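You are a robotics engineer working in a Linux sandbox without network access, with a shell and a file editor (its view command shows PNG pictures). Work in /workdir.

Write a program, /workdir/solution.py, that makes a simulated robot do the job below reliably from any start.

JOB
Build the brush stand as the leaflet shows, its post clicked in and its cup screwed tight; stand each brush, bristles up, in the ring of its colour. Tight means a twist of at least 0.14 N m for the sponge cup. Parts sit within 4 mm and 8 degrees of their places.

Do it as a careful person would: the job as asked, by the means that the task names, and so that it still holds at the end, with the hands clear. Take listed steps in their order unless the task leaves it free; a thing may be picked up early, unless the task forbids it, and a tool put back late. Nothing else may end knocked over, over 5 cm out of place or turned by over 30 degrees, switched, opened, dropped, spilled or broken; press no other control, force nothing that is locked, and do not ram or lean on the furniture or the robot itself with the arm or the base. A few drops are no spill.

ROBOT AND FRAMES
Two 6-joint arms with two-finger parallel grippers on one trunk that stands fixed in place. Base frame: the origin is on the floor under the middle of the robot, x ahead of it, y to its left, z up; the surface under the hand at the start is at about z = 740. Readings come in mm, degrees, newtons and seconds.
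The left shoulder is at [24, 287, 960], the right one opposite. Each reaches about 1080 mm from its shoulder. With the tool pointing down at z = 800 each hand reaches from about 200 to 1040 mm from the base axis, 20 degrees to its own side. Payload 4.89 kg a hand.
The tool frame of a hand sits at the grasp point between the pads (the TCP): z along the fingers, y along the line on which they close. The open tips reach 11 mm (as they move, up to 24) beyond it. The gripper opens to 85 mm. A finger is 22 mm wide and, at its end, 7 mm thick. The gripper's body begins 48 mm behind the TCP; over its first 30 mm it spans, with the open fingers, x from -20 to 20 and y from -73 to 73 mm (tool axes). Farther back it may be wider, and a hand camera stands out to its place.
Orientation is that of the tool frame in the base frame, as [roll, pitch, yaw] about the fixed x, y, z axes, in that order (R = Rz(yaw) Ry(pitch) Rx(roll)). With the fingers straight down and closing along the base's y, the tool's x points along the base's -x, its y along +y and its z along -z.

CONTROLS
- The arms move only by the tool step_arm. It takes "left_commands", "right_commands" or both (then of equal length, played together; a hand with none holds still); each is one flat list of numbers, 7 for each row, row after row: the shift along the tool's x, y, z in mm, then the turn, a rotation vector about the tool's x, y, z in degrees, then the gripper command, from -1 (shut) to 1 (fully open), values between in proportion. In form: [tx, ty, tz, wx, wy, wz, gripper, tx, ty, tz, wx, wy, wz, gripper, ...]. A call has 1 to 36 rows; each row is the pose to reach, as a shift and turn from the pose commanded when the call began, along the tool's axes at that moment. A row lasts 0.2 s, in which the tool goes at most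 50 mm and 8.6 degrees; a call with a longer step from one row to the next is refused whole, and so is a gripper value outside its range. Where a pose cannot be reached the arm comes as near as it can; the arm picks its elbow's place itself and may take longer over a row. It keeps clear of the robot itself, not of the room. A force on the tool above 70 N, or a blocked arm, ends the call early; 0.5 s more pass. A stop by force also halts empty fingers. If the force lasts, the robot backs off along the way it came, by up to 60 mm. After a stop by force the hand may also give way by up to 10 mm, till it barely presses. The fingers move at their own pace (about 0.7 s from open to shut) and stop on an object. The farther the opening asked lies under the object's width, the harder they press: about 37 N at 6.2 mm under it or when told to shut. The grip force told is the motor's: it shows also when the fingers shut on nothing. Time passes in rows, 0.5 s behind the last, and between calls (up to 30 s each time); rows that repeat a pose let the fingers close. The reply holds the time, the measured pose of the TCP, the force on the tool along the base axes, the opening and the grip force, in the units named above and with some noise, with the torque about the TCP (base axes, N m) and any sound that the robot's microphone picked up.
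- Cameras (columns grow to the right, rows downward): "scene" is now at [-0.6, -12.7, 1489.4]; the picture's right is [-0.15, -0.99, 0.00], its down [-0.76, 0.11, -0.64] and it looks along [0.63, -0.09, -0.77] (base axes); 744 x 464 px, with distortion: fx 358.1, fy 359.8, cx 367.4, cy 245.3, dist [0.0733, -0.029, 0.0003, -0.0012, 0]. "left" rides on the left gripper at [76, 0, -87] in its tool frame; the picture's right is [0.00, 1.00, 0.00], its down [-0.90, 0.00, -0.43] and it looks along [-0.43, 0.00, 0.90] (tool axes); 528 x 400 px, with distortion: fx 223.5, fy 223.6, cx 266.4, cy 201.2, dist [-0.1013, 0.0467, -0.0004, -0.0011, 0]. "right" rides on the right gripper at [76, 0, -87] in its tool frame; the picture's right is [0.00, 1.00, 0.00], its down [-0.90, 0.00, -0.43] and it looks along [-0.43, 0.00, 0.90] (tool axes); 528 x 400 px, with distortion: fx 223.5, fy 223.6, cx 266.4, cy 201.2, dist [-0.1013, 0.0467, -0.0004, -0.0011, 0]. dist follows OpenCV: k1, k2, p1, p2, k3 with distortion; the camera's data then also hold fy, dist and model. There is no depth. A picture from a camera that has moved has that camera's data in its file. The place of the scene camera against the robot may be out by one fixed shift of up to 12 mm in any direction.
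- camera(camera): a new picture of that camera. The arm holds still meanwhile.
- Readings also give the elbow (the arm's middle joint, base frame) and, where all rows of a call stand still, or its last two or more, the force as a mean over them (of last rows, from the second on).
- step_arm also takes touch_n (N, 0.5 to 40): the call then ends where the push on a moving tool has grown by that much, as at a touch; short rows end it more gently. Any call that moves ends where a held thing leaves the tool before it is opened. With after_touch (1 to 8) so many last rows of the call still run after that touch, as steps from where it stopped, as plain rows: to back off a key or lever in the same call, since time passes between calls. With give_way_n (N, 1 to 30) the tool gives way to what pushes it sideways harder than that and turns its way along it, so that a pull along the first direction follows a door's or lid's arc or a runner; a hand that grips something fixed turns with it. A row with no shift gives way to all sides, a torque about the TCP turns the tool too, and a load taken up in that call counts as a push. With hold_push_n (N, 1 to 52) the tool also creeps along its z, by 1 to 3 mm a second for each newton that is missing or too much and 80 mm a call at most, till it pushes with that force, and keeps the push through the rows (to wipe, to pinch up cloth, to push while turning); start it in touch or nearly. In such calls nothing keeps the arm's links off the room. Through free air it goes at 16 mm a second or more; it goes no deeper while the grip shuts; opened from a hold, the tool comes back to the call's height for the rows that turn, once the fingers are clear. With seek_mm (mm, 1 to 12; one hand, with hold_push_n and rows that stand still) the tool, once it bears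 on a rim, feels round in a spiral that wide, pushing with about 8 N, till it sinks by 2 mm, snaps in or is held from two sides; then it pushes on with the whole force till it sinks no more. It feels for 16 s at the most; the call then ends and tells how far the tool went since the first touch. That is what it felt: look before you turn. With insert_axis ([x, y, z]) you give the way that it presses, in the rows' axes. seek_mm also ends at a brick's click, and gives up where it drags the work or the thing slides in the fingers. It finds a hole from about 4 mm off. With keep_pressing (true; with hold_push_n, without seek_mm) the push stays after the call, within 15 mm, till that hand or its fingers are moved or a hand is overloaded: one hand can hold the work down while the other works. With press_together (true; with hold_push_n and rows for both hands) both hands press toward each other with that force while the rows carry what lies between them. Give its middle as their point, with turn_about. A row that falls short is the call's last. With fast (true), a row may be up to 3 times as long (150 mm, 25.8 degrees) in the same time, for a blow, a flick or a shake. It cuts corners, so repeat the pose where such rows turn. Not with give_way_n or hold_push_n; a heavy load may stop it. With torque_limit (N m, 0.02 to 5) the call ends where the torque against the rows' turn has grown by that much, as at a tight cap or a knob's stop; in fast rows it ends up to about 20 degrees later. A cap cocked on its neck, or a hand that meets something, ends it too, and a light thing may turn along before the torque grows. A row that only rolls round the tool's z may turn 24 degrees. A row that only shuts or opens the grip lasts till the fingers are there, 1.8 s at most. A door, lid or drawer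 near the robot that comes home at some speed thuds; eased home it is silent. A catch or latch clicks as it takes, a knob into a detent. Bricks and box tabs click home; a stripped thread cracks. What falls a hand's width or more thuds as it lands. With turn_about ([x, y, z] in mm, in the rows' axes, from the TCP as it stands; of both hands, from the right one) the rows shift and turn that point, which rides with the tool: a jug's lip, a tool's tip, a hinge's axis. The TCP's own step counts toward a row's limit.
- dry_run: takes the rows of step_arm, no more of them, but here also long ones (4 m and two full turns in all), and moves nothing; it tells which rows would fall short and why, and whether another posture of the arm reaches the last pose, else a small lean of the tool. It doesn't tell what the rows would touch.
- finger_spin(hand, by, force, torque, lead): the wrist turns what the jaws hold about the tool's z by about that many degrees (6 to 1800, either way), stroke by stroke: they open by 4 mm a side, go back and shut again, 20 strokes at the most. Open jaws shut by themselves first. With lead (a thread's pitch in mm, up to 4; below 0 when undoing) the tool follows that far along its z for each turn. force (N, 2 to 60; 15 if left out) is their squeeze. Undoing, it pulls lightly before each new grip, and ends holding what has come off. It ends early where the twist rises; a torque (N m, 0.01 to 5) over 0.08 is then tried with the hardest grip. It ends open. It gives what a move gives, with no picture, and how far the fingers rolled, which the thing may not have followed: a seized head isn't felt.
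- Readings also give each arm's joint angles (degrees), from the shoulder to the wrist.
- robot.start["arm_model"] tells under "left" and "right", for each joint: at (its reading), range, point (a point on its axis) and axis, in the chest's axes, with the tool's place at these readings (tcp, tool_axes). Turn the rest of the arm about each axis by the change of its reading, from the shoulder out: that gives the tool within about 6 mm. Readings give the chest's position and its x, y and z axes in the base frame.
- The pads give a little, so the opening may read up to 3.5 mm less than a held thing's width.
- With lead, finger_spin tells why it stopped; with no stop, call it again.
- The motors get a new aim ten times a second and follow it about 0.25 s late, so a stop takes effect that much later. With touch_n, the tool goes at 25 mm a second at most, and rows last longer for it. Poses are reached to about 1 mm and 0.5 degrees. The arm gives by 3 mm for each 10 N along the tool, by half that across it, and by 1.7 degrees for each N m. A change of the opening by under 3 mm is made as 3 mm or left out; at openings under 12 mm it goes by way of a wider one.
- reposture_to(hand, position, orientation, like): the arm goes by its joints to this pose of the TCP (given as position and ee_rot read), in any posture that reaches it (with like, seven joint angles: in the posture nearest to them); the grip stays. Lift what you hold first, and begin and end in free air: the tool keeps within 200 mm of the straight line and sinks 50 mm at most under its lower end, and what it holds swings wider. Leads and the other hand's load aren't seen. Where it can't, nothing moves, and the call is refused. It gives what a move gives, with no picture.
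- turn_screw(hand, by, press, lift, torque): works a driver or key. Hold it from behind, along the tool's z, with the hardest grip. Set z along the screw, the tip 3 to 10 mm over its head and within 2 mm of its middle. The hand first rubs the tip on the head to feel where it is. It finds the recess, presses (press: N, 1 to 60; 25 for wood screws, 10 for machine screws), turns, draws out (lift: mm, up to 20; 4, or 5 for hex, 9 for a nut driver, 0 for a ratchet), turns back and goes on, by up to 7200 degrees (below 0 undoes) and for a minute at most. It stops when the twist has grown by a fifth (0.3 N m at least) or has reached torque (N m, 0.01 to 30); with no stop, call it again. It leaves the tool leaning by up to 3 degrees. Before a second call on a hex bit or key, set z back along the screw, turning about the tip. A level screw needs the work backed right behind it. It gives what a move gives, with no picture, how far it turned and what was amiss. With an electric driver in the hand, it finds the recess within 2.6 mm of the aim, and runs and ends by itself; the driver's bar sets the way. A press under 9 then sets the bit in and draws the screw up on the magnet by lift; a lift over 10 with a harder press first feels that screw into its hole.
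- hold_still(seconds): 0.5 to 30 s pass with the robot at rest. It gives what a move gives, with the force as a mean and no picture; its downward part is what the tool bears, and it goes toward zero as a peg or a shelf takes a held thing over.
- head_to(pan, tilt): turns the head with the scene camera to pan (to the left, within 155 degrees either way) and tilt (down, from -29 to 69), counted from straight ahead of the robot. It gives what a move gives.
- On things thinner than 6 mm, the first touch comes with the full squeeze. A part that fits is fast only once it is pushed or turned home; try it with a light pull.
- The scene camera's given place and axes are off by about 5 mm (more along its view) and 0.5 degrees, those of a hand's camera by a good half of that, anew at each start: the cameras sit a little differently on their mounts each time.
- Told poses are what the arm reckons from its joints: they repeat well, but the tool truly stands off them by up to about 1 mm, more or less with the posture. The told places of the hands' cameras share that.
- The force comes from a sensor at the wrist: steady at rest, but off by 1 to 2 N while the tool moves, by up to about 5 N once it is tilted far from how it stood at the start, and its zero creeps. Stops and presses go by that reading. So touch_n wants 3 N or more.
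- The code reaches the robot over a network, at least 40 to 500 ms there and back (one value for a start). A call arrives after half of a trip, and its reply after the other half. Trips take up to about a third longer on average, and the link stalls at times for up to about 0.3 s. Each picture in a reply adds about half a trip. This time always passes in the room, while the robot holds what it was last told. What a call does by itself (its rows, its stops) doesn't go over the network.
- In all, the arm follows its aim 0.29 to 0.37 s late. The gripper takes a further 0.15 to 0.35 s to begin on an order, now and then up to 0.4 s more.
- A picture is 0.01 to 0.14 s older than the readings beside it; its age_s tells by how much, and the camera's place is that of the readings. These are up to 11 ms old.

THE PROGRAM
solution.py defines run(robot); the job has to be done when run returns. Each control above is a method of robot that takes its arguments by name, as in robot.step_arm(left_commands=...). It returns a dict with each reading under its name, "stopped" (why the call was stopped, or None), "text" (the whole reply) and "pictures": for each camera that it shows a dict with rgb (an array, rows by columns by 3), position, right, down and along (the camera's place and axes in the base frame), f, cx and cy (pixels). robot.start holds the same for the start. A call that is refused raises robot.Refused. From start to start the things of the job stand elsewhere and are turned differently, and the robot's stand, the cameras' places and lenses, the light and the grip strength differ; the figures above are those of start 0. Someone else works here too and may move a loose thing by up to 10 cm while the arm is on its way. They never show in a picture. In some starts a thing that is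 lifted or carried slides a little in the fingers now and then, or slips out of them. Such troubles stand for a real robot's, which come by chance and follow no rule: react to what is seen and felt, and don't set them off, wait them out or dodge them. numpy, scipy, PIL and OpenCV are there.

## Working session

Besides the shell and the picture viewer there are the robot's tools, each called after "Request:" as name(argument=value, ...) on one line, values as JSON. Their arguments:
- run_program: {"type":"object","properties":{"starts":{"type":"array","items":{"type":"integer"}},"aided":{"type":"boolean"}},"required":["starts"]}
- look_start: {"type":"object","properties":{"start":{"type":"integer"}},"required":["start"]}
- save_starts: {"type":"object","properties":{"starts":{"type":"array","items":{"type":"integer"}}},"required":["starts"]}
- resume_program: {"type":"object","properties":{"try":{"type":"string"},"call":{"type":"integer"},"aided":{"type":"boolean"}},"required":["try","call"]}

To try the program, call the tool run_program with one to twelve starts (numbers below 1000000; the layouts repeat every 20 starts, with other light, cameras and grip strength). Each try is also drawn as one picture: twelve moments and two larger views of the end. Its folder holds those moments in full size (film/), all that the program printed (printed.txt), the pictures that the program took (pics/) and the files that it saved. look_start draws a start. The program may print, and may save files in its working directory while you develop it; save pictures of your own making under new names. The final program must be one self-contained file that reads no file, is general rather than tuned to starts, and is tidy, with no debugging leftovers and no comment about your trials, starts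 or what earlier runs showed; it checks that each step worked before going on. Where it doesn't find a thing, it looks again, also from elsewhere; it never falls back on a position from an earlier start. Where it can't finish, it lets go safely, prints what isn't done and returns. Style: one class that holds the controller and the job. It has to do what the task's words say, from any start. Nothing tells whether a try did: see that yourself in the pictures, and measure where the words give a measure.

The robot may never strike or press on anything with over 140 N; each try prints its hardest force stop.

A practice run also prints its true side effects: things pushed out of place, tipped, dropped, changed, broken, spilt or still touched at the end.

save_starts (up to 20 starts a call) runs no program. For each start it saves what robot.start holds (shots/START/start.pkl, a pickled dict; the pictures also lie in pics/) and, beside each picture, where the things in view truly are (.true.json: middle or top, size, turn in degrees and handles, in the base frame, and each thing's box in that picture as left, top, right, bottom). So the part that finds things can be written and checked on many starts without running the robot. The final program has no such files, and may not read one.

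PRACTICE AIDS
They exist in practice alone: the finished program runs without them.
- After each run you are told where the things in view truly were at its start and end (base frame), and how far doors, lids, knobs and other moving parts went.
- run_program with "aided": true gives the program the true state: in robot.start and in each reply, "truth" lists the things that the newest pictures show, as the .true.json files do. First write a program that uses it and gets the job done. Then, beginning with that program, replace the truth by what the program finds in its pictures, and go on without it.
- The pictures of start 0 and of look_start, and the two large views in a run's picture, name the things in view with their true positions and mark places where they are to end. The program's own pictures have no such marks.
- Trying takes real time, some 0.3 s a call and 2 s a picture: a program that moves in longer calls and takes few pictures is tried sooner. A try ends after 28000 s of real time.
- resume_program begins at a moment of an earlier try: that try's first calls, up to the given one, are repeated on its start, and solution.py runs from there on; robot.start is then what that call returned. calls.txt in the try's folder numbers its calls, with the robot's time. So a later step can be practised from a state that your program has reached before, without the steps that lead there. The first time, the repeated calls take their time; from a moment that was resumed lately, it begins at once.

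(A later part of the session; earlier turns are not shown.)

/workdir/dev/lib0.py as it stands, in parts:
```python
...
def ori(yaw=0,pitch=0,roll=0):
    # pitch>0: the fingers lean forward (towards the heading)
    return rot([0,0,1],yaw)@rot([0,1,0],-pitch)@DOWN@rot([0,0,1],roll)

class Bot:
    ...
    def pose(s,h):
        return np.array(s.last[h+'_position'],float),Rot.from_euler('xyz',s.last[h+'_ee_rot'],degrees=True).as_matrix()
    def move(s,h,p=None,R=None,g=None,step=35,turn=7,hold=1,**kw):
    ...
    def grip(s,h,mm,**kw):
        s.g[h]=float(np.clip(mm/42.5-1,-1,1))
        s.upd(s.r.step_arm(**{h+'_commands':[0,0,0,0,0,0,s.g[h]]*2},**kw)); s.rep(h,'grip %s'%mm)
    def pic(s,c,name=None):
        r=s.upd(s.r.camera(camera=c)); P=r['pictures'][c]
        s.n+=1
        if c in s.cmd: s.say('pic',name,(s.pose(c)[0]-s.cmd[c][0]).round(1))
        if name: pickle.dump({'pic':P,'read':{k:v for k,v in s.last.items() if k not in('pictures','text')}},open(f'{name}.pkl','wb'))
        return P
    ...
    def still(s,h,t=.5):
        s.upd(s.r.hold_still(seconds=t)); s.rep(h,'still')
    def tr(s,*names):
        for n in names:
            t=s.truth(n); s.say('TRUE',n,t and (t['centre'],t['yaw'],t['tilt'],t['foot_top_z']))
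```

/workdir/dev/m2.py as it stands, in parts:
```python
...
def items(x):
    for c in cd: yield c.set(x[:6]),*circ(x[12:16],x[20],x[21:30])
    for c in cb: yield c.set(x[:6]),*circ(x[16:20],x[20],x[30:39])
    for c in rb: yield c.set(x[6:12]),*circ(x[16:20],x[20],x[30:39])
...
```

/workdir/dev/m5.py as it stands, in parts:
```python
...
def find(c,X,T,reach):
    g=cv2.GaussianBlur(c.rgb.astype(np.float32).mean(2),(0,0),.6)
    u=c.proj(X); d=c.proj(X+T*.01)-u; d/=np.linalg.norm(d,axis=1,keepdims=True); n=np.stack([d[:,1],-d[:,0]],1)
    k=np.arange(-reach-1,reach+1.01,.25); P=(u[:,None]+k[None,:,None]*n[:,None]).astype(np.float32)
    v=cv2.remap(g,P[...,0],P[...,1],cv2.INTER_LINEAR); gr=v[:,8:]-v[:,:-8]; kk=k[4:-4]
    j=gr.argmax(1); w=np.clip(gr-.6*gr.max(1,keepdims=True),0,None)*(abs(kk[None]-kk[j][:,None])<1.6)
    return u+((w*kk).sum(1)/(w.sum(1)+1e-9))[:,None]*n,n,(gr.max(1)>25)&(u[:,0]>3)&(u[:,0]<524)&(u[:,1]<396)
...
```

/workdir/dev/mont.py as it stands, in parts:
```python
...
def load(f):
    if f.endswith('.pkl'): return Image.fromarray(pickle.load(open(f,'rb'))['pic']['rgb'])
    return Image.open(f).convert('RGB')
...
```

```bash
cd /workdir && cat solution.py | head -80; ls runs runs/* | head -120; cat shots/0/pics/000_scene.true.json | head -c 2500; ls shots/0 shots/0/pics
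```

```text
import numpy as np, cv2, pickle, os, time
from scipy.spatial.transform import Rotation as Rot

def rot(axis, deg):
    a=np.asarray(axis,float); return Rot.from_rotvec(a/np.linalg.norm(a)*np.radians(deg)).as_matrix()
DOWN=np.diag([-1.,1.,-1.])
def ori(yaw=0,pitch=0,roll=0):
    # pitch>0: the fingers lean forward (towards the heading)
    return rot([0,0,1],yaw)@rot([0,1,0],-pitch)@DOWN@rot([0,0,1],roll)

class Bot:
    def __init__(s,robot):
        s.r=robot; s.last=dict(robot.start); s.g={h:s.last[h+'_opening']/42.5-1 if s.last[h+'_grasp_force']<3 else -1 for h in('left','right')}
        s.g={h:float(np.clip(v,-1,1)) for h,v in s.g.items()}
        s.n=0; s.cmd={h:s.pose(h) for h in('left','right')}; s.log=open('log.txt','w')
    def upd(s,r):
        s.last.update(r); return r
    def pose(s,h):
        return np.array(s.last[h+'_position'],float),Rot.from_euler('xyz',s.last[h+'_ee_rot'],degrees=True).as_matrix()
    def move(s,h,p=None,R=None,g=None,step=35,turn=7,hold=1,**kw):
        p0,R0=s.cmd[h]
        p=p0 if p is None else np.asarray(p,float); R=R0 if R is None else R
        if g is not None: s.g[h]=g
        d=R0.T@(p-p0); w=np.degrees(Rot.from_matrix(R0.T@R).as_rotvec())
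        n=int(max(1,np.ceil(np.linalg.norm(d)/step),np.ceil(np.linalg.norm(w)/turn)))
        if n>34:
            s.move(h,(p+p0)/2,R0@Rot.from_rotvec(np.radians(w/2)).as_matrix(),step=step,turn=turn,hold=0,**kw)
            return s.move(h,p,R,step=step,turn=turn,hold=hold,**kw)
        rows=[]
        for i in list(range(1,n+1))+[n]*hold:
            rows+=[*(d*i/n),*(w*i/n),s.g[h]]
        r=s.upd(s.r.step_arm(**{h+'_commands':[float(x) for x in rows]},**kw))
        s.cmd[h]=(p,R); pm,Rm=s.pose(h)
        s.say('move',h,p.round(1),'err',(pm-p).round(1),np.degrees(Rot.from_matrix(Rm@R.T).as_rotvec()).round(2),'F',r[h+'_contact_force'],'M',r[h+'_moment'],r[h+'_opening'],r[h+'_grasp_force'],r['stopped'],s.extra(r))
        if r['stopped'] or np.linalg.norm(pm-p)>5: s.cmd[h]=(pm,Rm)
        return r
    def grip(s,h,mm,**kw):
        s.g[h]=float(np.clip(mm/42.5-1,-1,1))
        s.upd(s.r.step_arm(**{h+'_commands':[0,0,0,0,0,0,s.g[h]]*2},**kw)); s.rep(h,'grip %s'%mm)
    def pic(s,c,name=None):
        r=s.upd(s.r.camera(camera=c)); P=r['pictures'][c]
        s.n+=1
        if c in s.cmd: s.say('pic',name,(s.pose(c)[0]-s.cmd[c][0]).round(1))
        if name: pickle.dump({'pic':P,'read':{k:v for k,v in s.last.items() if k not in('pictures','text')}},open(f'{name}.pkl','wb'))
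        return P
    def look(s,h,target,dist,yaw=0,pitch=0,name=None,g=None):
        R=ori(yaw,pitch); along=R@np.array([-.43,0,.9027]); c=np.asarray(target,float)-along*dist
        p=c-R@np.array([76,0,-87.])
        s.move(h,p,R,g=g)
        return s.pic(h,name)
    def show(s,h,tag=''):
        L=s.last
        print(tag,'t',L['t'],h,L[h+'_position'],L[h+'_ee_rot'],'F',L[h+'_contact_force'],'M',L[h+'_moment'],'open',L[h+'_opening'],L[h+'_grasp_force'],L.get('stopped'))

    def say(s,*a):
        print(s.last['t'],*a,file=s.log,flush=True)
    def extra(s,r):
        return [l for l in r['text'].split('\n') if not l.startswith(('t:','left_','right_','chest','head','left joints','right joints'))]
    def truth(s,name):
        for t in s.last['truth']:
            if t['name']==name: return t
    def push(s,h,n,rows=3,**kw):
        r=s.upd(s.r.step_arm(**{h+'_commands':[0,0,0,0,0,0,s.g[h]]*rows},hold_push_n=n,**kw)); s.cmd[h]=s.pose(h); s.rep(h,'push %s %s'%(n,kw)); return r
    def rep(s,h,tag):
        r=s.last; s.say(tag,r[h+'_position'],r[h+'_ee_rot'],'F',r[h+'_contact_force'],'M',r[h+'_moment'],r[h+'_opening'],r[h+'_grasp_force'],r['stopped'],s.extra(r))
    def still(s,h,t=.5):
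        s.upd(s.r.hold_still(seconds=t)); s.rep(h,'still')
    def tr(s,*names):
        for n in names:
            t=s.truth(n); s.say('TRUE',n,t and (t['centre'],t['yaw'],t['tilt'],t['foot_top_z']))
def run(robot):
    b=Bot(robot); h='left'; C=np.array([572,-50.])
    def pick(name,xy,z,op,cl,up,yaw=0):
        b.move(h,[*xy,up],ori(yaw),g=op/42.5-1); b.move(h,[*xy,z],step=20); b.pic(h,name+'0'); b.grip(h,cl); b.move(h,[*xy,up],step=20); b.still(h); b.pic(h,name+'1')
    def leave(name,op,full,z=960):
        b.grip(h,op); b.move(h,[*C,z]); b.pic('right',name+'r'); b.pic(h,name+'3'); b.tr(full)
    for z in (930,890,860,830):
        b.move(h,[495,178,z],ori()); b.pic(h); b.tr('sponge cup')
    xy=b.truth('sponge cup')['centre'][:2]
    pick('cup',xy,790,60,0,930)
runs:
002_start1
003_start0
004_start0
005_start0
006_start0

runs/002_start1:
pics

runs/003_start0:
base0.pkl
base1.pkl
br0.pkl
br1.pkl
calls.txt
disc0.pkl
disc1.pkl
film
film.png
leaf0.pkl
leaf1.pkl
leaf2.pkl
leaf3.pkl
leaf4.pkl
parts0.pkl
parts1.pkl
parts2.pkl
pics
printed.txt
sc.pkl
solution.py

runs/004_start0:
br0.pkl
br1.pkl
br2.pkl
calls.txt
cb0.pkl
cb1.pkl
cb2.pkl
cb3.pkl
cd0.pkl
cd1.pkl
cd2.pkl
cd3.pkl
cd4.pkl
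cd5.pkl
cup.pkl
egg.pkl
film
film.png
log.txt
pics
post0.pkl
post1.pkl
printed.txt
rb0.pkl
rb1.pkl
rb2.pkl
rb3.pkl
solution.py

runs/005_start0:
black0.pkl
black1.pkl
black2.pkl
black2r.pkl
black3.pkl
blackr.pkl
calls.txt
cup0.pkl
cup1.pkl
cup2.pkl
cup2r.pkl
cup2s.pkl
cup2t.pkl
cup3.pkl
cupr.pkl
disc0.pkl
disc1.pkl
disc2.pkl
disc2r.pkl
disc3.pkl
discr.pkl
film
film.png
gold0.pkl
gold1.pkl
gold2.pkl
gold3.pkl
goldr.pkl
log.txt
pics
post0.pkl
post1.pkl
post2.pkl
post2r.pkl
post3.pkl
postr.pkl
printed.txt
r0.pkl
solution.py

runs/006_start0:
calls.txt
cup0.pkl
cup1.pkl
cup2.pkl
cup2r.pkl
cup2s.pkl
cup2t.pkl
cup3.pkl
cupr.pkl
egg0.pkl
egg1.pkl
egg2.pkl
egg2r.pkl
egg2s.pkl
egg3.pkl
{"time_s": 0.0, "things": [{"name": "black sleeve", "centre": [475.0, 265.0, 774.0], "size": [27.0, 27.0, 36.0], "yaw": -143.0, "tilt": 0, "foot_top_z": [756.0, 792.0], "box": [207, 292, 224, 310]}, {"name": "guide disc", "centre": [630.0, 183.0, 766.0], "size": [172.0, 164.0, 20.0], "yaw": -90.0, "tilt": 0, "foot_top_z": [756.0, 776.0], "box": [222, 225, 291, 276]}, {"name": "gold sleeve", "centre": [521.0, 113.0, 776.0], "size": [27.0, 27.0, 40.0], "yaw": -90.0, "tilt": 0, "foot_top_z": [756.0, 796.0], "box": [277, 266, 291, 285]}, {"name": "blending egg", "centre": [463.0, 113.0, 783.0], "size": [39.0, 39.0, 54.0], "yaw": -90.0, "tilt": 0, "foot_top_z": [756.0, 810.0], "box": [275, 286, 293, 306]}, {"name": "pink powder brush", "centre": [650.0, -292.0, 832.0], "size": [33.0, 34.0, 173.0], "yaw": -86.0, "tilt": 0, "foot_top_z": [746.0, 919.0], "box": [430, 175, 447, 221]}, {"name": "teal crease brush", "centre": [496.0, -242.0, 820.0], "size": [11.0, 11.0, 149.0], "yaw": -86.0, "tilt": 0, "foot_top_z": [746.0, 895.0], "box": [426, 233, 438, 268]}, {"name": "red blush brush", "centre": [571.0, -237.0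, 828.0], "size": [27.0, 23.0, 163.0], "yaw": -86.0, "tilt": 0, "foot_top_z": [746.0, 909.0], "box": [417, 204, 432, 245]}, {"name": "yellow shadow brush", "centre": [504.0, -362.0, 818.0], "size": [11.0, 11.0, 144.0], "yaw": -86.0, "tilt": 0, "foot_top_z": [746.0, 890.0], "box": [472, 226, 488, 260]}, {"name": "purple buffing brush", "centre": [579.0, -357.0, 826.0], "size": [25.0, 27.0, 159.0], "yaw": -86.0, "tilt": 0, "foot_top_z": [746.0, 905.0], "box": [461, 196, 480, 238]}, {"name": "green brow brush", "centre": [575.0, -297.0, 816.0], "size": [11.0, 11.0, 139.0], "yaw": -86.0, "tilt": 0, "foot_top_z": [746.0, 885.0], "box": [440, 209, 450, 241]}, {"name": "blue contour brush", "centre": [654.0, -352.0, 828.0], "size": [24.0, 17.0, 163.0], "yaw": -86.0, "tilt": 0, "foot_top_z": [746.0, 909.0], "box": [450, 176, 467, 218]}, {"name": "orange smudge brush", "centre": [500.0, -302.0, 816.0], "size": [11.0, 11.0, 139.0], "yaw": -86.0, "tilt": 0, "foot_top_z": [746.0, 885.0], "box": [450, 232, 462, 264]}, {"name": "white highlight brush", "centre": [645.0, -232.0, 830.0], "size": [19.0, 20.0, 167.0], "yaw": -86.0, "tilt": 0, "foot_top_z": [746.0, 913.0], "box": [409, 183, 420, 224]}, {"name": "gold post", "centre": [525.0, 261.0, 805.0], "size": [14.0, 9.0, 121.0], "yaw": -90.0, "tilt": 0, "foot_top_z": [744.0, 865.0], "box": [205, 259, 226, 289]}, {"name": "shots/0:
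pics
start.pkl

shots/0/pics:
000_left.json
000_left.png
000_left.true.json
000_right.json
000_right.png
000_right.true.json
000_scene.json
000_scene.png
000_scene.true.json
```

View /workdir/start0/pics/000_scene.png

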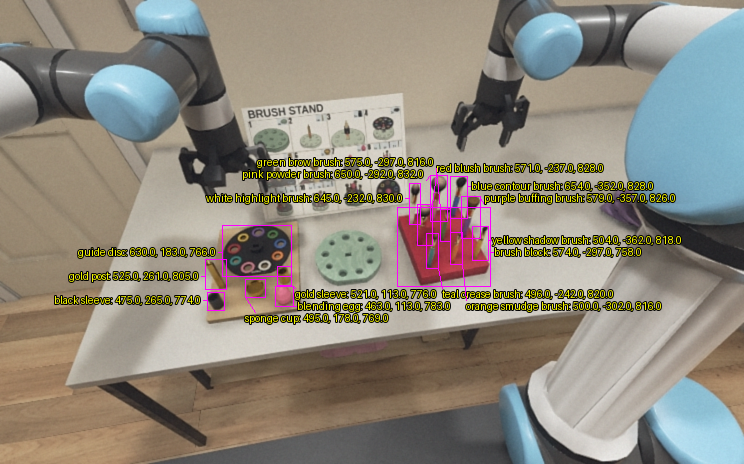

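```bash
cd /workdir && tail -8 runs/006_start0/calls.txt | cut -c1-200; sed -n 80,140p solution.py; cat runs/006_start0/printed.txt | tail -30 | cut -c1-250
```

```text
122 303.6 s camera
123 308.1 s step_arm
124 309.4 s hold_still
125 309.7 s camera
126 311.7 s step_arm
127 313.4 s step_arm
128 313.6 s camera
129 314.1 s camera
    pick('cup',xy,790,60,0,930)
    b.move(h,[*C,930]); b.move(h,[*C,910]); b.pic(h,'cup2'); b.pic('right','cup2r')
    b.move(h,[*C,875],step=3,touch_n=4); b.still(h); b.pic('right','cup2s'); b.tr('sponge cup')
    for i in range(8):
        t=time.time()
        r=b.upd(robot.finger_spin(hand=h,by=360,force=15,torque=0.2,lead=1.5)); b.rep(h,'spin %.0f'%(time.time()-t)); b.cmd[h]=b.pose(h)
        b.g[h]=b.last['left_opening']/42.5-1
        b.pic('right','cup2t'); b.tr('sponge cup','marble foot')
        if r['stopped']: break
    leave('cup',60,'sponge cup')
    pick('egg',(463,113),792,60,34,960,yaw=0)
    b.move(h,[*C,960]); b.pic(h,'egg2'); b.pic('right','egg2r')
    b.move(h,[*C,900],step=3,touch_n=3); b.still(h); b.pic('right','egg2s'); b.tr('blending egg')
    leave('egg',55,'blending egg',1000)
```

```bash
cd /workdir && ls runs/006_start0/pics runs/006_start0/film; cat dev/mont.py; python3 dev/mont.py pics/a.png 1.5 2 runs/004_start0/br0.pkl 2>&1 | tail -1
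```

```text
runs/006_start0/film:
00_0s.png
01_18s.png
02_29s.png
03_48s.png
04_65s.png
05_82s.png
06_92s.png
07_111s.png
08_134s.png
09_195s.png
10_256s.png
11_314s.png

runs/006_start0/pics:
096_left.json
096_left.png
099_left.json
099_left.png
101_left.json
101_left.png
103_left.json
103_left.png
105_left.json
105_left.png
109_left.json
109_left.png
114_left.json
114_left.png
117_left.json
117_left.png
118_right.json
118_right.png
122_right.json
122_right.png
125_right.json
125_right.png
128_right.json
128_right.png
131_right.json
131_right.png
134_right.json
134_right.png
137_right.json
137_right.png
140_right.json
140_right.png
141_left.json
141_left.png
144_left.json
144_left.png
149_left.json
149_left.png
151_left.json
151_left.png
152_right.json
152_right.png
155_right.json
155_right.png
158_right.json
158_right.png
159_left.json
159_left.png
import sys,pickle,numpy as np
from PIL import Image, ImageDraw
def load(f):
    if f.endswith('.pkl'): return Image.fromarray(pickle.load(open(f,'rb'))['pic']['rgb'])
    return Image.open(f).convert('RGB')
if __name__=='__main__':
    out=sys.argv[1]; sc=float(sys.argv[2]); cols=int(sys.argv[3]); fs=sys.argv[4:]
    ims=[]
    for f in fs:
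        im=load(f)
        if im.size==(528,400): im=im.rotate(180)
        im=im.resize((int(im.size[0]*sc),int(im.size[1]*sc)),Image.LANCZOS)
        ImageDraw.Draw(im).text((4,4),'/'.join(f.split('/')[-3:]),fill=(255,255,0))
        ims.append(im)
    w=max(i.size[0] for i in ims);h=max(i.size[1] for i in ims)
    W=Image.new('RGB',(w*cols,h*((len(ims)+cols-1)//cols)))
    for k,im in enumerate(ims): W.paste(im,(k%cols*w,k//cols*h))
    W.save(out)
```

```bash
cd /workdir && cp dev/lib0.py solution.py && cat >> solution.py <<'EOF'

def run(robot):
    b=Bot(robot); h='right'; C=np.array([572,-50.])
    print(list(robot.start.keys()))
    r=robot.dry_run(right_commands=[0,0,50,0,0,0,1, 0,0,100,0,0,0,1]); print({k:v for k,v in r.items() if k!='pictures'})
    r=robot.dry_run(right_commands=[0,0,50,0,0,0,1, -900,0,100,0,0,0,1, 0,0,0,0,0,0,1]); print({k:v for k,v in r.items() if k!='pictures'})
    r=robot.dry_run(right_commands=[0,0,50,0,0,100,1, 0,0,100,0,0,179,1, 0,0,0,0,0,250,1]); print({k:v for k,v in r.items() if k!='pictures'})
    b.move('left',[500,300,1050],ori(0),g=1)
    def brush(name,full,xy,ang,yaw,lean,yaw2,op,grip=106):
        R=ori(yaw,lean); p=np.array([*xy,746+grip]); a=R[:,2]
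        b.move(h,p-a*60+[0,0,90],R,g=op/42.5-1); b.move(h,p-a*60,R); b.pic(h,name+'0'); b.move(h,p,step=15); b.pic(h,name+'1'); b.grip(h,0); b.tr(full)
        b.move(h,p+[0,0,200],step=25); b.still(h); b.pic(h,name+'2'); b.tr(full)
        q=C+60*np.array([np.cos(np.radians(ang)),np.sin(np.radians(ang))])
        b.move(h,[*q,746+grip+200],ori(yaw2,lean)); b.move(h,[*q,815+grip]); b.pic(h,name+'3'); b.tr(full)
        b.move(h,[*q,735+grip],step=5,touch_n=4); b.still(h); b.pic(h,name+'4'); b.tr(full)
        b.grip(h,op); b.pic(h,name+'5'); b.tr(full); p,R=b.pose(h); b.move(h,p-R[:,2]*60,R); b.pic(h,name+'6'); b.move(h,p-R[:,2]*60+[0,0,130],R); b.pic(h,name+'7'); b.tr(full)
    brush('purple','purple buffing brush',(579,-357),0,90,40,90,40)
    brush('green','green brow brush',(575,-297),320,0,0,45,35)
    brush('teal','teal crease brush',(496,-242),120,0,35,-30,35)
EOF
```

```text
(no output)
```

Request:
resume_program(try="006_start0", call=129, aided=true)

```text
start 0: the program ran to its end; ended at 410 s after 67 calls; force stops 0; side effects: none; picture: runs/009_start0/film.png
truly, at the start (base frame, mm): black sleeve middle [475.0, 265.0, 774.0], turned -143.0 degrees; guide disc middle [630.0, 183.0, 766.0], turned -90.0 degrees; gold sleeve middle [521.0, 113.0, 776.0], turned -90.0 degrees; blending egg middle [463.0, 113.0, 783.0], turned -90.0 degrees; pink powder brush middle [650.0, -292.0, 832.0], turned -86.0 degrees; teal crease brush middle [496.0, -242.0, 820.0], turned -86.0 degrees; red blush brush middle [571.0, -237.0, 828.0], turned -86.0 degrees; yellow shadow brush middle [504.0, -362.0, 818.0], turned -86.0 degrees; purple buffing brush middle [579.0, -357.0, 826.0], turned -86.0 degrees; green brow brush middle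 [575.0, -297.0, 816.0], turned -86.0 degrees; blue contour brush middle [654.0, -352.0, 828.0], turned -86.0 degrees; orange smudge brush middle [500.0, -302.0, 816.0], turned -86.0 degrees; white highlight brush middle [645.0, -232.0, 830.0], turned -86.0 degrees; gold post middle [525.0, 261.0, 805.0], turned -90.0 degrees; sponge cup middle [495.0, 178.0, 769.0], turned -90.0 degrees; brush block middle [574.0, -297.0, 758.0], turned -86.0 degrees
truly, at the end (base frame, mm): guide disc middle [577.0, -52.0, 808.0], turned -90.0 degrees; gold sleeve middle [573.0, -52.0, 838.0], turned -92.0 degrees; blending egg middle [575.0, -53.0, 906.0], turned -95.0 degrees; pink powder brush middle [650.0, -292.0, 832.0], turned -86.0 degrees; teal crease brush middle [542.0, 1.0, 820.0], turned -116.0 degrees; red blush brush middle [570.0, -237.0, 828.0], turned -86.0 degrees; yellow shadow brush middle [504.0, -362.0, 818.0], turned -86.0 degrees; purple buffing brush middle [631.0, -52.0, 826.0], turned -90.0 degrees; green brow brush middle [617.0, -91.0, 816.0], turned -38.0 degrees; blue contour brush middle [654.0, -351.0, 828.0], turned -86.0 degrees; orange smudge brush middle [500.0, -302.0, 816.0], turned -86.0 degrees; white highlight brush middle [645.0, -232.0, 830.0], turned -86.0 degrees; sponge cup middle [573.0, -52.0, 873.0], turned 81.0 degrees; marble foot middle [575.0, -51.0, 751.0], turned -92.0 degrees; parts board middle [578.0, 183.0, 748.0], turned -90.0 degrees; brush stand leaflet middle [840.0, -38.0, 873.0], turned -88.0 degrees
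ort': 'row 3 (row 3: joint 6 at its end (1 is at the shoulder); short by 3.0 mm and 3.0 degrees; another posture of the arm reaches the last pose)', 'truth': [{'name': 'guide disc', 'centre': [576.0, -50.0, 808.0], 'size': [172.0, 164.0, 20.0], 'yaw': -90.0, 'tilt': 0, 'foot_top_z': [798.0, 818.0]}, {'name': 'gold sleeve', 'centre': [572.0, -50.0, 838.0], 'size': [27.0, 27.0, 40.0], 'yaw': -90.0, 'tilt': 0, 'foot_top_z': [818.0, 858.0]}, {'name': 'blending egg', 'centre': [573.0, -50.0, 904.0], 'size': [39.0, 39.0, 54.0], 'yaw': -90.0, 'tilt': 0, 'foot_top_z': [877.0, 931.0]}, {'name': 'pink powder brush', 'centre': [650.0, -292.0, 832.0], 'size': [33.0, 34.0, 173.0], 'yaw': -86.0, 'tilt': 0, 'foot_top_z': [746.0, 919.0]}, {'name': 'teal crease brush', 'centre': [496.0, -242.0, 820.0], 'size': [11.0, 11.0, 149.0], 'yaw': -86.0, 'tilt': 0, 'foot_top_z': [746.0, 895.0]}, {'name': 'red blush brush', 'centre': [571.0, -237.0, 828.0], 'size': [27.0, 23.0, 163.0], 'yaw': -86.0, 'tilt': 0, 'foot_top_z': [746.0, 909.0]}, {'name': 'yellow shadow brush', 'centre': [504.0, -362.0, 818.0], 'size': [11.0, 11.0, 144.0], 'yaw': -86.0, 'tilt': 0, 'foot_top_z': [746.0, 890.0]}, {'name': 'purple buffing brush', 'centre': [579.0, -357.0, 826.0], 'size': [25.0, 27.0, 159.0], 'yaw': -86.0, 'tilt': 0, 'foot_top_z': [746.0, 905.0]}, {'name': 'green brow brush', 'centre': [575.0, -297.0, 816.0], 'size': [11.0, 11.0, 139.0], 'yaw': -86.0, 'tilt': 0, 'foot_top_z': [746.0, 885.0]}, {'name': 'blue contour brush', 'centre': [654.0, -352.0, 828.0], 'size': [24.0, 17.0, 163.0], 'yaw': -86.0, 'tilt': 0, 'foot_top_z': [746.0, 909.0]}, {'name': 'orange smudge brush', 'centre': [500.0, -302.0, 816.0], 'size': [11.0, 11.0, 139.0], 'yaw': -86.0, 'tilt': 0, 'foot_top_z': [746.0, 885.0]}, {'name': 'white highlight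 brush', 'centre': [645.0, -232.0, 830.0], 'size': [19.0, 20.0, 167.0], 'yaw': -86.0, 'tilt': 0, 'foot_top_z': [746.0, 913.0]}, {'name': 'gold post', 'centre': [572.0, -50.0, 807.0], 'size': [14.0, 9.0, 121.0], 'yaw': -90.0, 'tilt': 0, 'foot_top_z': [746.0, 868.0]}, {'name': 'sponge cup', 'centre': [572.0, -50.0, 872.0], 'size': [41.0, 41.0, 27.0], 'yaw': 80.0, 'tilt': 0, 'foot_top_z': [859.0, 886.0]}, {'name': 'brush block', 'centre': [574.0, -297.0, 758.0], 'size': [175.0, 209.0, 36.0], 'yaw': -86.0, 'tilt': 0, 'foot_top_z': [740.0, 776.0]}, {'name': 'marble foot', 'centre': [576.0, -50.0, 751.0], 'size': [172.0, 164.0, 22.0], 'yaw': -90.0, 'tilt': 0, 'foot_top_z': [740.0, 762.0]}]}
```

```bash
cd /workdir && python3 - <<'EOF'
import re
for l in open('runs/009_start0/printed.txt'):
    i=l.find("'truth'"); print(l[:i if i>0 else 900][:1200])
EOF
cut -c1-260 runs/009_start0/log.txt | grep -v ' pic '
```

```text
['stopped', 'text', 't', 'left_position', 'left_ee_rot', 'left_contact_force', 'left_moment', 'left_opening', 'left_grasp_force', 'left_joint angles', 'left_elbow', 'right_position', 'right_ee_rot', 'right_contact_force', 'right_moment', 'right_opening', 'right_grasp_force', 'right_joint angles', 'right_elbow', 'chest position', 'chest axes', 'head pan, tilt', 'taken', 
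{'stopped': None, 'text': 'every row is in reach', 'every row is in reach': '', 
{'stopped': None, 'text': 'right hand would fall short: row 2, 3 (row 2: the arm would meet the other arm; short by 723.0 mm and 0.0 degrees; another posture of the arm reaches the last pose)', 'right hand would fall short': 'row 2, 3 (row 2: the arm would meet the other arm; short by 723.0 mm and 0.0 degrees; another posture of the arm reaches the last pose)', 
{'stopped': None, 'text': 'right hand would fall short: row 3 (row 3: joint 6 at its end (1 is at the shoulder); short by 3.0 mm and 3.0 degrees; another posture of the arm reaches the last pose)', 'right hand would fall short': 'row 3 (row 3: joint 6 at its end (1 is at the shoulder); short by 3.0 mm and 3.0 degrees; another posture of the arm reaches the last pose)', 
318.4 move left [ 500.  300. 1050.] err [ 1.5 -0.4  1. ] [ 0.2 -0.  -0.2] F [0.1, -1.1, -0.8] M [0.17, -0.02, 0.0] 85.1 0.1 None []
320.7 move right [ 579.  -395.6  988. ] err [ 0.3 -0.7 -0.2] [0.1 0.  0.1] F [-0.3, 0.7, 0.7] M [-0.12, 0.05, -0.16] 39.9 0.1 None []
322.4 move right [ 579.  -395.6  898. ] err [-0.4 -0.5 -0.1] [0.1 0.  0.1] F [0.0, 1.2, 1.1] M [-0.2, 0.07, -0.11] 39.9 0.1 None []
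324.7 move right [ 579. -357.  852.] err [0.6 0.5 0. ] [0.  0.  0.1] F [-0.2, 0.7, 0.5] M [-0.09, 0.06, -0.11] 39.9 0.1 None []
327.0 grip 0 [579.6, -356.7, 852.1] [180.0, 40.0, -89.9] F [-0.4, 0.7, 0.6] M [-0.1, 0.04, -0.13] 18.5 36.8 None []
327.0 TRUE purple buffing brush ([580.0, -357.0, 826.0], -86.0, 0, [746.0, 905.0])
329.9 move right [ 579. -357. 1052.] err [ 0.   0.  -0.4] [0.1 0.  0.1] F [-0.1, 1.2, 0.1] M [-0.14, 0.04, -0.13] 18.5 36.7 None []
331.2 still [579.0, -357.0, 1051.5] [-180.0, 40.0, -89.9] F [0.1, 1.2, 0.0] M [-0.13, 0.06, -0.1] 18.5 36.3 None []
331.2 TRUE purple buffing brush ([579.0, -357.0, 1025.0], -87.0, 0, [946.0, 1105.0])
334.7 move right [ 632.  -50. 1052.] err [-0.4 -0.1  0.3] [0.1 0.  0.1] F [-0.4, 0.9, 0.1] M [-0.12, 0.01, -0.16] 18.5 36.8 None []
336.6 move right [632. -50. 921.] err [-0.3  0.  -0.4] [-0.  -0.   0.1] F [-0.2, 1.1, 0.6] M [-0.14, 0.04, -0.11] 18.5 36.8 None []
336.6 TRUE purple buffing brush ([632.0, -49.0, 894.0], -87.0, 0, [815.0, 974.0])
340.9 move right [632. -50. 841.] err [ 0.2  0.4 13.2] [-0.    0.08  0.16] F [0.5, 0.9, 0.2] M [-0.14, 0.07, -0.12] 18.5 36.4 stopped in row 16 (right hand): the force on the tool changed by as much as was asked; the commanded pose now lies on the row's line, 
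342.2 still [632.1, -49.6, 854.3] [179.9, 40.1, -89.9] F [0.5, 0.8, 0.5] M [-0.14, 0.09, -0.11] 18.5 35.9 None []
342.2 TRUE purple buffing brush ([632.0, -49.0, 828.0], -87.0, 0, [748.0, 908.0])
344.3 grip 40 [634.2, -50.5, 855.4] [179.4, 40.0, -90.1] F [8.9, 0.8, 1.1] M [-0.12, 0.39, -0.01] 38.3 0.0 None []
344.3 TRUE purple buffing brush ([628.0, -51.0, 831.0], -89.0, 2, [751.0, 911.0])
346.3 move right [634.8 -89.1 901.4] err [-1.  -0.4  0. ] [ 0.2  -0.23 -0.09] F [0.1, 1.5, 0.3] M [-0.17, 0.07, -0.12] 39.6 0.1 None []
348.6 move right [ 634.8  -89.1 1031.4] err [-1.1 -0.6  0.5] [ 0.1  -0.23 -0.09] F [-0.3, 1.4, 0.4] M [-0.19, 0.04, -0.16] 39.6 0.0 None []
348.6 TRUE purple buffing brush ([631.0, -52.0, 826.0], -90.0, 0, [746.0, 905.0])
352.9 move right [ 575. -297. 1002.] err [-1.  -0.3 -0.1] [ 0.2 -0.  -0.3] F [-0.2, 0.2, -0.1] M [-0.06, 0.01, 0.01] 34.6 0.1 None []
354.7 move right [ 575. -297.  912.] err [-1.2 -0.2  0. ] [ 0.2 -0.  -0.2] F [-0.3, 0.1, -0.1] M [-0.03, -0.04, 0.0] 34.6 0.1 None []
357.0 move right [ 575. -297.  852.] err [-0.5 -0.6  0.6] [ 0.6 -0.  -0.2] F [-0.1, -1.8, 2.7] M [0.22, 0.03, 0.05] 34.6 0.1 None []
359.3 grip 0 [573.9, -297.1, 851.7] [179.8, 0.0, 179.8] F [0.1, 0.8, 0.0] M [0.01, 0.02, 0.01] 11.2 36.9 None []
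359.3 TRUE green brow brush ([575.0, -297.0, 816.0], -89.0, 1, [746.0, 886.0])
362.0 move right [ 575. -297. 1052.] err [-1.8 -0.1 -0.4] [ 0.1  0.1 -0.2] F [-0.4, -0.3, -1.0] M [0.03, -0.03, -0.01] 11.2 37.0 None []
363.3 still [573.2, -297.1, 1051.4] [179.9, 0.0, 179.8] F [-0.4, -0.3, -0.7] M [0.04, -0.05, -0.01] 11.2 36.7 None []
363.3 TRUE green brow brush ([575.0, -297.0, 1016.0], -90.0, 1, [946.0, 1086.0])
366.2 move right [ 618.   -88.6 1052. ] err [-0.6 -0.3  0.1] [ 0.   -0.28 -0.  ] F [0.2, 0.5, -0.2] M [-0.08, 0.03, 0.0] 11.2 36.7 None []
368.1 move right [618.  -88.6 921. ] err [-0.5 -0.2  0.5] [ 0.   -0.28 -0.  ] F [-0.3, 0.1, -0.1] M [-0.01, -0.03, 0.01] 11.2 37.0 None []
368.1 TRUE green brow brush ([619.0, -88.0, 886.0], -45.0, 1, [816.0, 956.0])
370.3 move right [618.  -88.6 841. ] err [ 0.  -0.  66.4] [ 0.   -0.28 -0.  ] F [-0.3, 0.2, -0.8] M [-0.05, -0.03, -0.01] 11.2 37.0 stopped in row 5 (right hand): the force on the tool changed by as much as was asked; the commanded pose now lies on the row's l
371.6 still [618.0, -88.7, 907.6] [-179.8, 0.1, -135.0] F [-0.4, 0.2, -0.4] M [-0.03, -0.04, 0.0] 11.2 37.2 None []
371.6 TRUE green brow brush ([619.0, -88.0, 872.0], -45.0, 1, [802.0, 942.0])
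373.7 grip 35 [617.1, -88.3, 907.9] [-179.8, 0.1, -135.0] F [0.1, 0.3, -0.4] M [-0.07, 0.02, 0.01] 34.6 0.0 None []
373.7 TRUE green brow brush ([617.0, -91.0, 816.0], -38.0, 0, [746.0, 885.0])
375.7 move right [616.9 -88.2 967.9] err [ 0.1 -0.4  0.5] [0.14 0.28 0.  ] F [-0.5, 0.2, -0.4] M [-0.05, -0.06, -0.01] 34.6 0.0 None []
378.0 move right [ 616.9  -88.2 1097.9] err [ 0.1 -0.2  0.5] [0.14 0.28 0.  ] F [-0.2, 0.1, -0.3] M [-0.02, 0.01, -0.01] 34.6 0.0 None []
378.0 TRUE green brow brush ([617.0, -91.0, 816.0], -38.0, 0, [746.0, 885.0])
381.4 move right [ 461.6 -242.   991.1] err [-0.8 -0.3  1. ] [ 0.25  0.3  -0.13] F [2.2, -0.1, 0.6] M [-0.05, 0.28, 0.02] 34.6 0.1 None []
383.0 move right [ 461.6 -242.   901.1] err [-0.7  0.   0.9] [ 0.25  0.3  -0.13] F [2.1, -0.3, 0.3] M [-0.03, 0.26, 0.03] 34.6 0.1 None []
385.4 move right [ 496. -242.  852.] err [-1.3 -0.1  0.6] [ 0.16  0.3  -0.19] F [2.2, -0.5, 0.3] M [0.0, 0.26, 0.04] 34.6 0.0 None []
387.8 grip 0 [494.9, -242.2, 852.5] [179.8, 34.6, 179.7] F [2.0, -0.4, 0.7] M [-0.02, 0.27, 0.03] 11.2 36.6 None []
387.8 TRUE teal crease brush ([496.0, -242.0, 820.0], -86.0, 0, [746.0, 895.0])
390.8 move right [ 496. -242. 1052.] err [ 0.2 -0.3  1.4] [ 0.25  0.4  -0.13] F [2.1, -0.2, -0.2] M [-0.05, 0.22, -0.01] 11.2 36.9 None []
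392.1 still [496.2, -242.3, 1053.2] [179.8, 34.6, 179.7] F [2.0, -0.2, -0.1] M [-0.04, 0.22, 0.01] 11.2 37.3 None []
392.1 TRUE teal crease brush ([497.0, -242.0, 1021.0], -86.0, 0, [947.0, 1095.0])
395.2 move right [ 542.    2. 1052.] err [ 0.2 -0.2  0.4] [-0.07  0.04 -0.26] F [1.6, -0.8, -0.1] M [0.02, 0.14, 0.04] 11.2 36.2 None []
397.1 move right [542.   2. 921.] err [-0.6 -0.3  0.5] [-0.07  0.04 -0.26] F [1.9, -0.9, 0.1] M [0.05, 0.19, 0.03] 11.2 37.5 None []
397.1 TRUE teal crease brush ([542.0, 2.0, 890.0], -116.0, 0, [815.0, 964.0])
401.5 move right [542.   2. 841.] err [-0.2 -0.3 11.6] [ 0.  -0.  -0.2] F [1.8, -0.6, 0.3] M [0.05, 0.09, 0.04] 11.2 37.0 stopped in row 16 (right hand): the force on the tool changed by as much as was asked; the commanded pose now lies on the row's line, as f
402.8 still [541.8, 1.7, 852.7] [-179.9, 35.1, 149.8] F [1.8, -0.6, 0.1] M [0.03, 0.14, 0.02] 11.2 36.6 None []
402.8 TRUE teal crease brush ([542.0, 2.0, 820.0], -116.0, 1, [746.0, 895.0])
404.9 grip 35 [541.8, 1.6, 852.7] [-179.9, 35.0, 149.8] F [1.8, -0.5, -0.4] M [-0.02, 0.14, 0.01] 35.3 0.1 None []
404.9 TRUE teal crease brush ([542.0, 1.0, 820.0], -116.0, 0, [746.0, 895.0])
406.9 move right [512.1  19.  901.8] err [-0.3 -0.   0.3] [0.15 0.26 0.1 ] F [2.2, -0.8, -0.1] M [0.05, 0.2, 0.0] 35.3 0.1 None []
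409.2 move right [ 512.1   19.  1031.8] err [ 0.9 -0.4  0.3] [0.15 0.26 0.1 ] F [1.9, -0.5, -0.6] M [-0.03, 0.15, -0.01] 35.3 0.1 None []
409.2 TRUE teal crease brush ([542.0, 1.0, 820.0], -116.0, 0, [746.0, 895.0])
```

View /workdir/runs/009_start0/film.png

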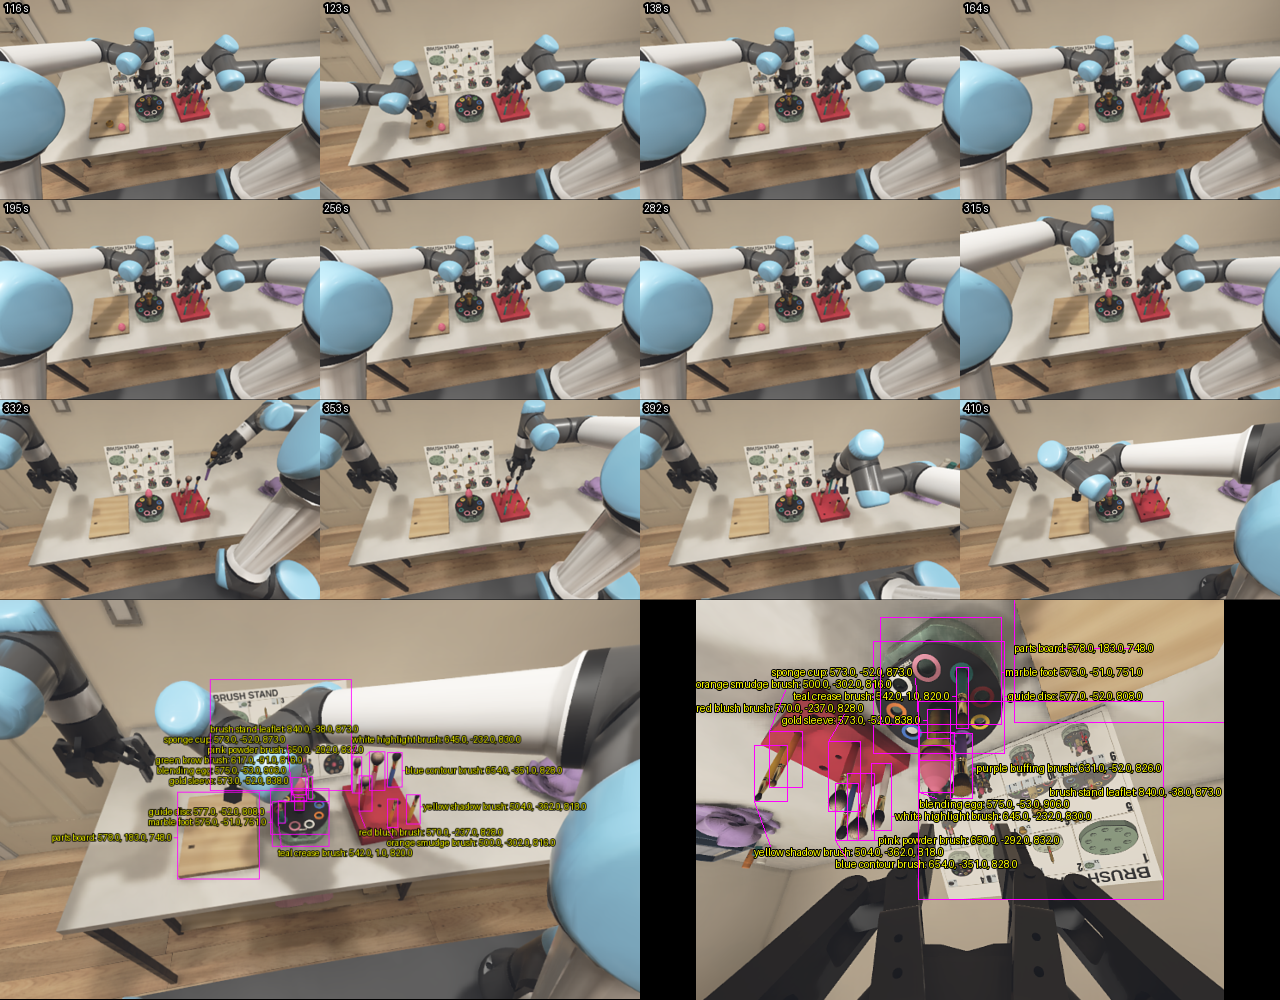

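```bash
cd /workdir && python3 dev/mont.py pics/a.png 1.0 3 runs/009_start0/{green2,green3,green4,purple0,purple1,purple2,purple3,purple4,teal3}.pkl
```

```text
(no output)
```

View /workdir/pics/a.png

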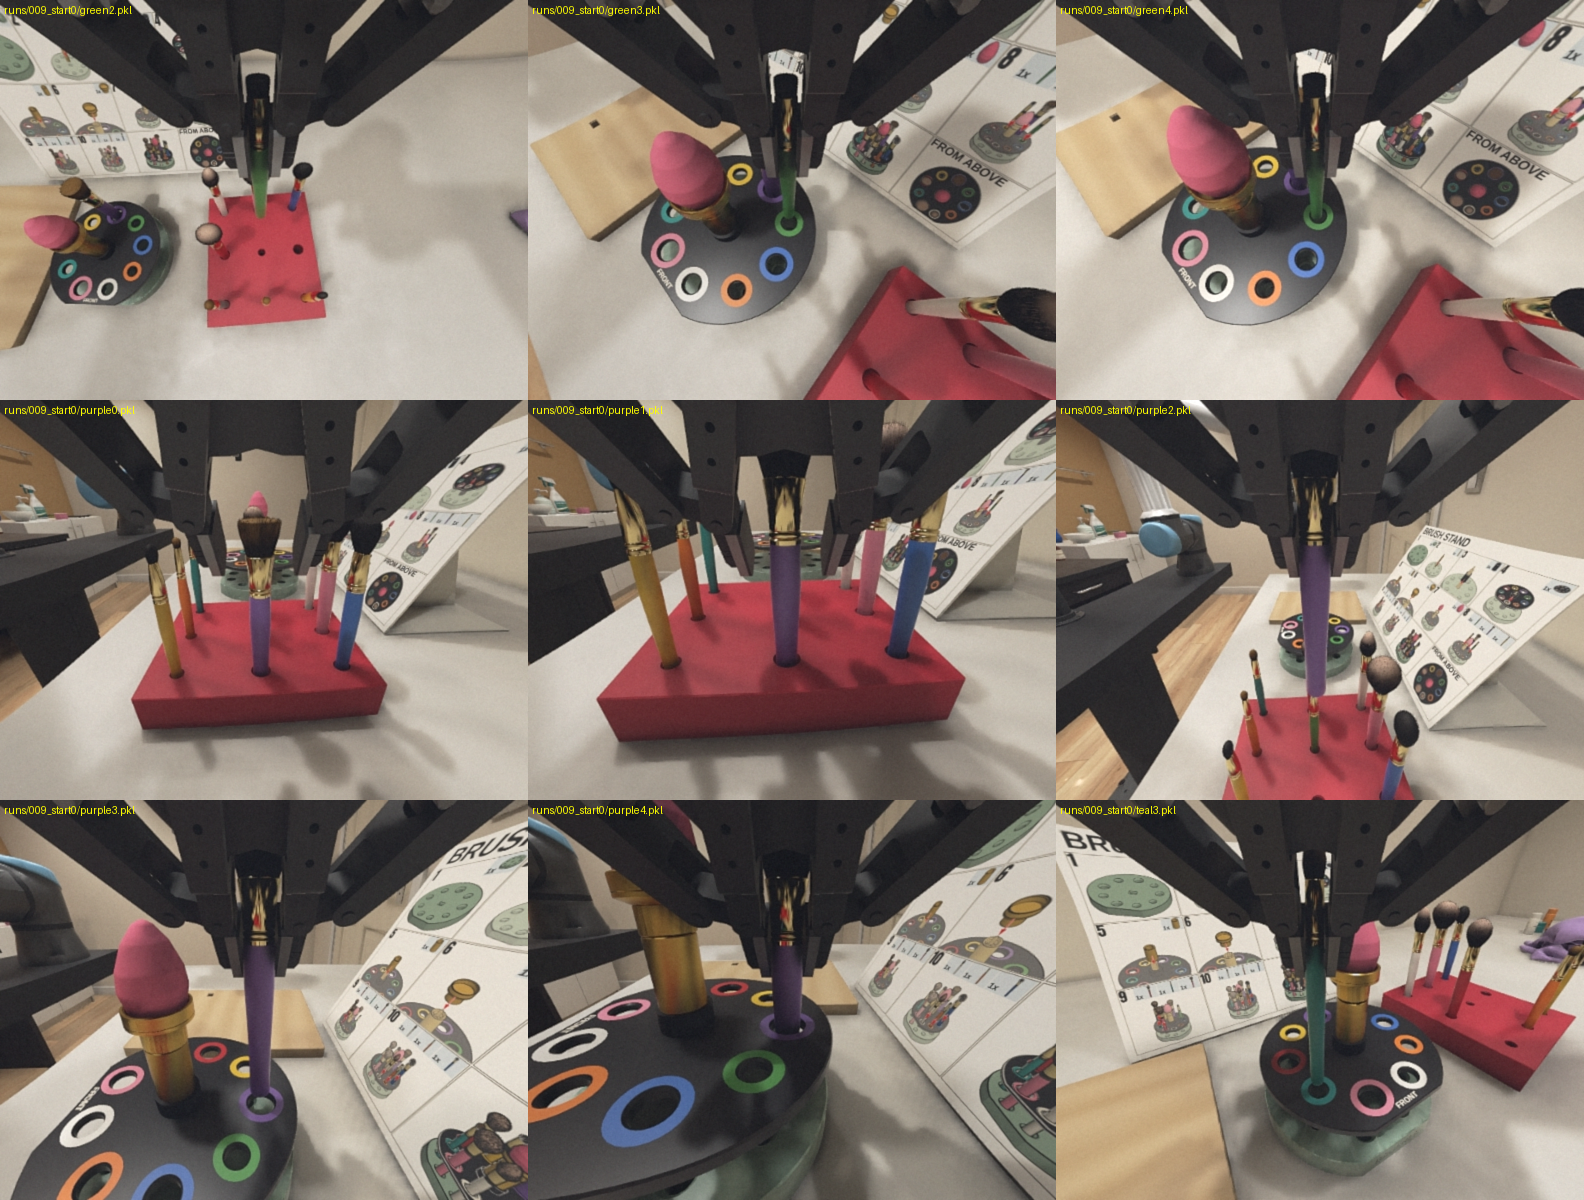

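```bash
cd /workdir
python3 - <<'EOF'
import pickle,json,numpy as np
np.set_printoptions(precision=2,suppress=True,linewidth=170)
d=pickle.load(open('shots/0/start.pkl','rb'))
for h in ('left','right'):
    m=d['arm_model'][h]
    print(h,{k:(v if k!='joints' else '') for k,v in m.items()} if isinstance(m,dict) else m)
    for j in m['joints']: print('  ',j)
for s in range(20):
    T={}
    for c in ('scene','left','right'):
        for t in json.load(open(f'shots/{s}/pics/000_{c}.true.json'))['things']: T[t['name']]=t
    f=np.array(T['marble foot']['centre'][:2]) if 'marble foot' in T else None
    d=pickle.load(open(f'shots/{s}/start.pkl','rb'))
    print(s,f,'L',np.round(d['left_position']),'R',np.round(d['right_position']),*[f"{n.split()[-1][:5]}{(np.array(t['centre'][:2])-f).astype(int)}"+(f"*t{t['tilt']}" if t['tilt']>5 else '') for n,t in T.items() if ('brush' not in n or 'block' in n or 'leaf' in n) and 'foot' not in n and f is not None])
EOF
```

```text
left {'at': [15.21, 7.56, 0.0, 97.92, 105.52, 89.98, 15.25], 'range': [[-170.0, 170.0], [-95.0, 112.0], [0.0, 0.0], [2.0, 164.0], [-66.0, 273.0], [-170.0, 170.0], [-175.0, 175.0]], 'point': [[60.0, 420.0, 0.0], [23.8, 286.8, 0.0], [23.8, 286.8, 0.0], [112.1, 398.6, 421.3], [476.6, 299.4, 316.7], [443.3, 176.9, 316.7], [539.9, 150.6, 216.8]], 'axis': [[0.0, 0.0, -1.0], [0.2624, 0.965, 0.0], [0.0, 0.0, 0.0], [0.2624, 0.965, 0.0], [-0.2624, -0.965, 0.0], [0.965, -0.2624, 0.0008], [-0.0007, 0.0005, 1.0]], 'slides': [False, False, False, False, False, False, False], 'tcp': [540.0, 150.5, 74.8], 'tool_axes': [[-1.0, -0.0007, -0.0007], [-0.0007, 1.0, -0.0005], [0.0007, -0.0005, -1.0]]}Traceback (most recent call last):
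  File "<stdin>", line 7, in <module>
KeyError: 'joints'
```

```bash
cd /workdir && python3 - <<'EOF'
import pickle,json,numpy as np
np.set_printoptions(precision=2,suppress=True,linewidth=170)
d=pickle.load(open('shots/0/start.pkl','rb'))
print(d['arm_model']['right'])
for s in range(20):
    T={}
    for c in ('scene','left','right'):
        for t in json.load(open(f'shots/{s}/pics/000_{c}.true.json'))['things']: T[t['name']]=t
    f=np.array(T['marble foot']['centre'][:2]) if 'marble foot' in T else None
    d=pickle.load(open(f'shots/{s}/start.pkl','rb'))
    print(s,f,'L',np.round(d['left_position']).astype(int),'R',np.round(d['right_position']).astype(int),*[f"{n[:2]+n.split()[-1][:2]}({int(t['centre'][0]-f[0])},{int(t['centre'][1]-f[1])})"+(f"*t{t['tilt']}" if t['tilt']>5 else '') for n,t in T.items() if ('brush' not in n or 'block' in n or 'leaf' in n) and 'foot' not in n and f is not None])
EOF
```

```text
{'at': [-7.48, 9.19, 0.0, 96.67, 105.96, 90.16, -7.53], 'range': [[-170.0, 170.0], [-95.0, 112.0], [0.0, 0.0], [2.0, 164.0], [-66.0, 273.0], [-170.0, 170.0], [-175.0, 175.0]], 'point': [[60.0, -420.0, 0.0], [78.0, -283.2, 0.0], [78.0, -283.2, 0.0], [128.2, -421.9, 419.5], [502.1, -471.0, 312.4], [518.6, -345.0, 312.4], [617.9, -358.3, 212.6]], 'axis': [[0.0, 0.0, 1.0], [0.1301, 0.9915, 0.0], [0.0, 0.0, 0.0], [0.1301, 0.9915, 0.0], [-0.1301, -0.9915, 0.0], [-0.9915, 0.1301, -0.0017], [0.0014, -0.0029, -1.0]], 'slides': [False, False, False, False, False, False, False], 'tcp': [618.1, -358.8, 70.5], 'tool_axes': [[-1.0, -0.0009, -0.0014], [-0.0009, 1.0, -0.0029], [0.0014, -0.0029, -1.0]]}
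0 None L [ 540  150 1035] R [ 618 -359 1031]
1 None L [ 535  169 1046] R [ 706 -329 1014]
2 None L [ 551  237 1081] R [ 605 -197 1055]
3 None L [ 536  164 1081] R [ 588 -422 1005]
4 None L [ 522  204 1102] R [ 623 -288 1022]
5 None L [ 559   21 1097] R [ 586 -435 1023]
6 None L [ 560   27 1032] R [ 519 -365 1113]
7 None L [ 556  310 1106] R [ 618 -247 1065]
8 None L [ 517  215 1076] R [ 686 -354 1010]
9 None L [ 550  108 1016] R [ 638 -353 1063]
10 None L [ 559   50 1073] R [ 546 -328 1111]
11 None L [ 548  117 1058] R [ 583 -350 1084]
12 None L [ 548  118 1074] R [ 578 -400 1020]
13 None L [ 547  126 1075] R [ 533 -273 1043]
14 None L [ 669  338 1069] R [ 529 -186 1081]
15 None L [ 544  131 1078] R [ 567 -313 1005]
16 None L [ 473   28 1113] R [ 551 -478 1031]
17 None L [ 541  273 1025] R [ 523 -202 1084]
18 None L [ 550  107 1097] R [ 572 -283 1052]
19 None L [ 634  244 1068] R [ 584 -285 1010]
```

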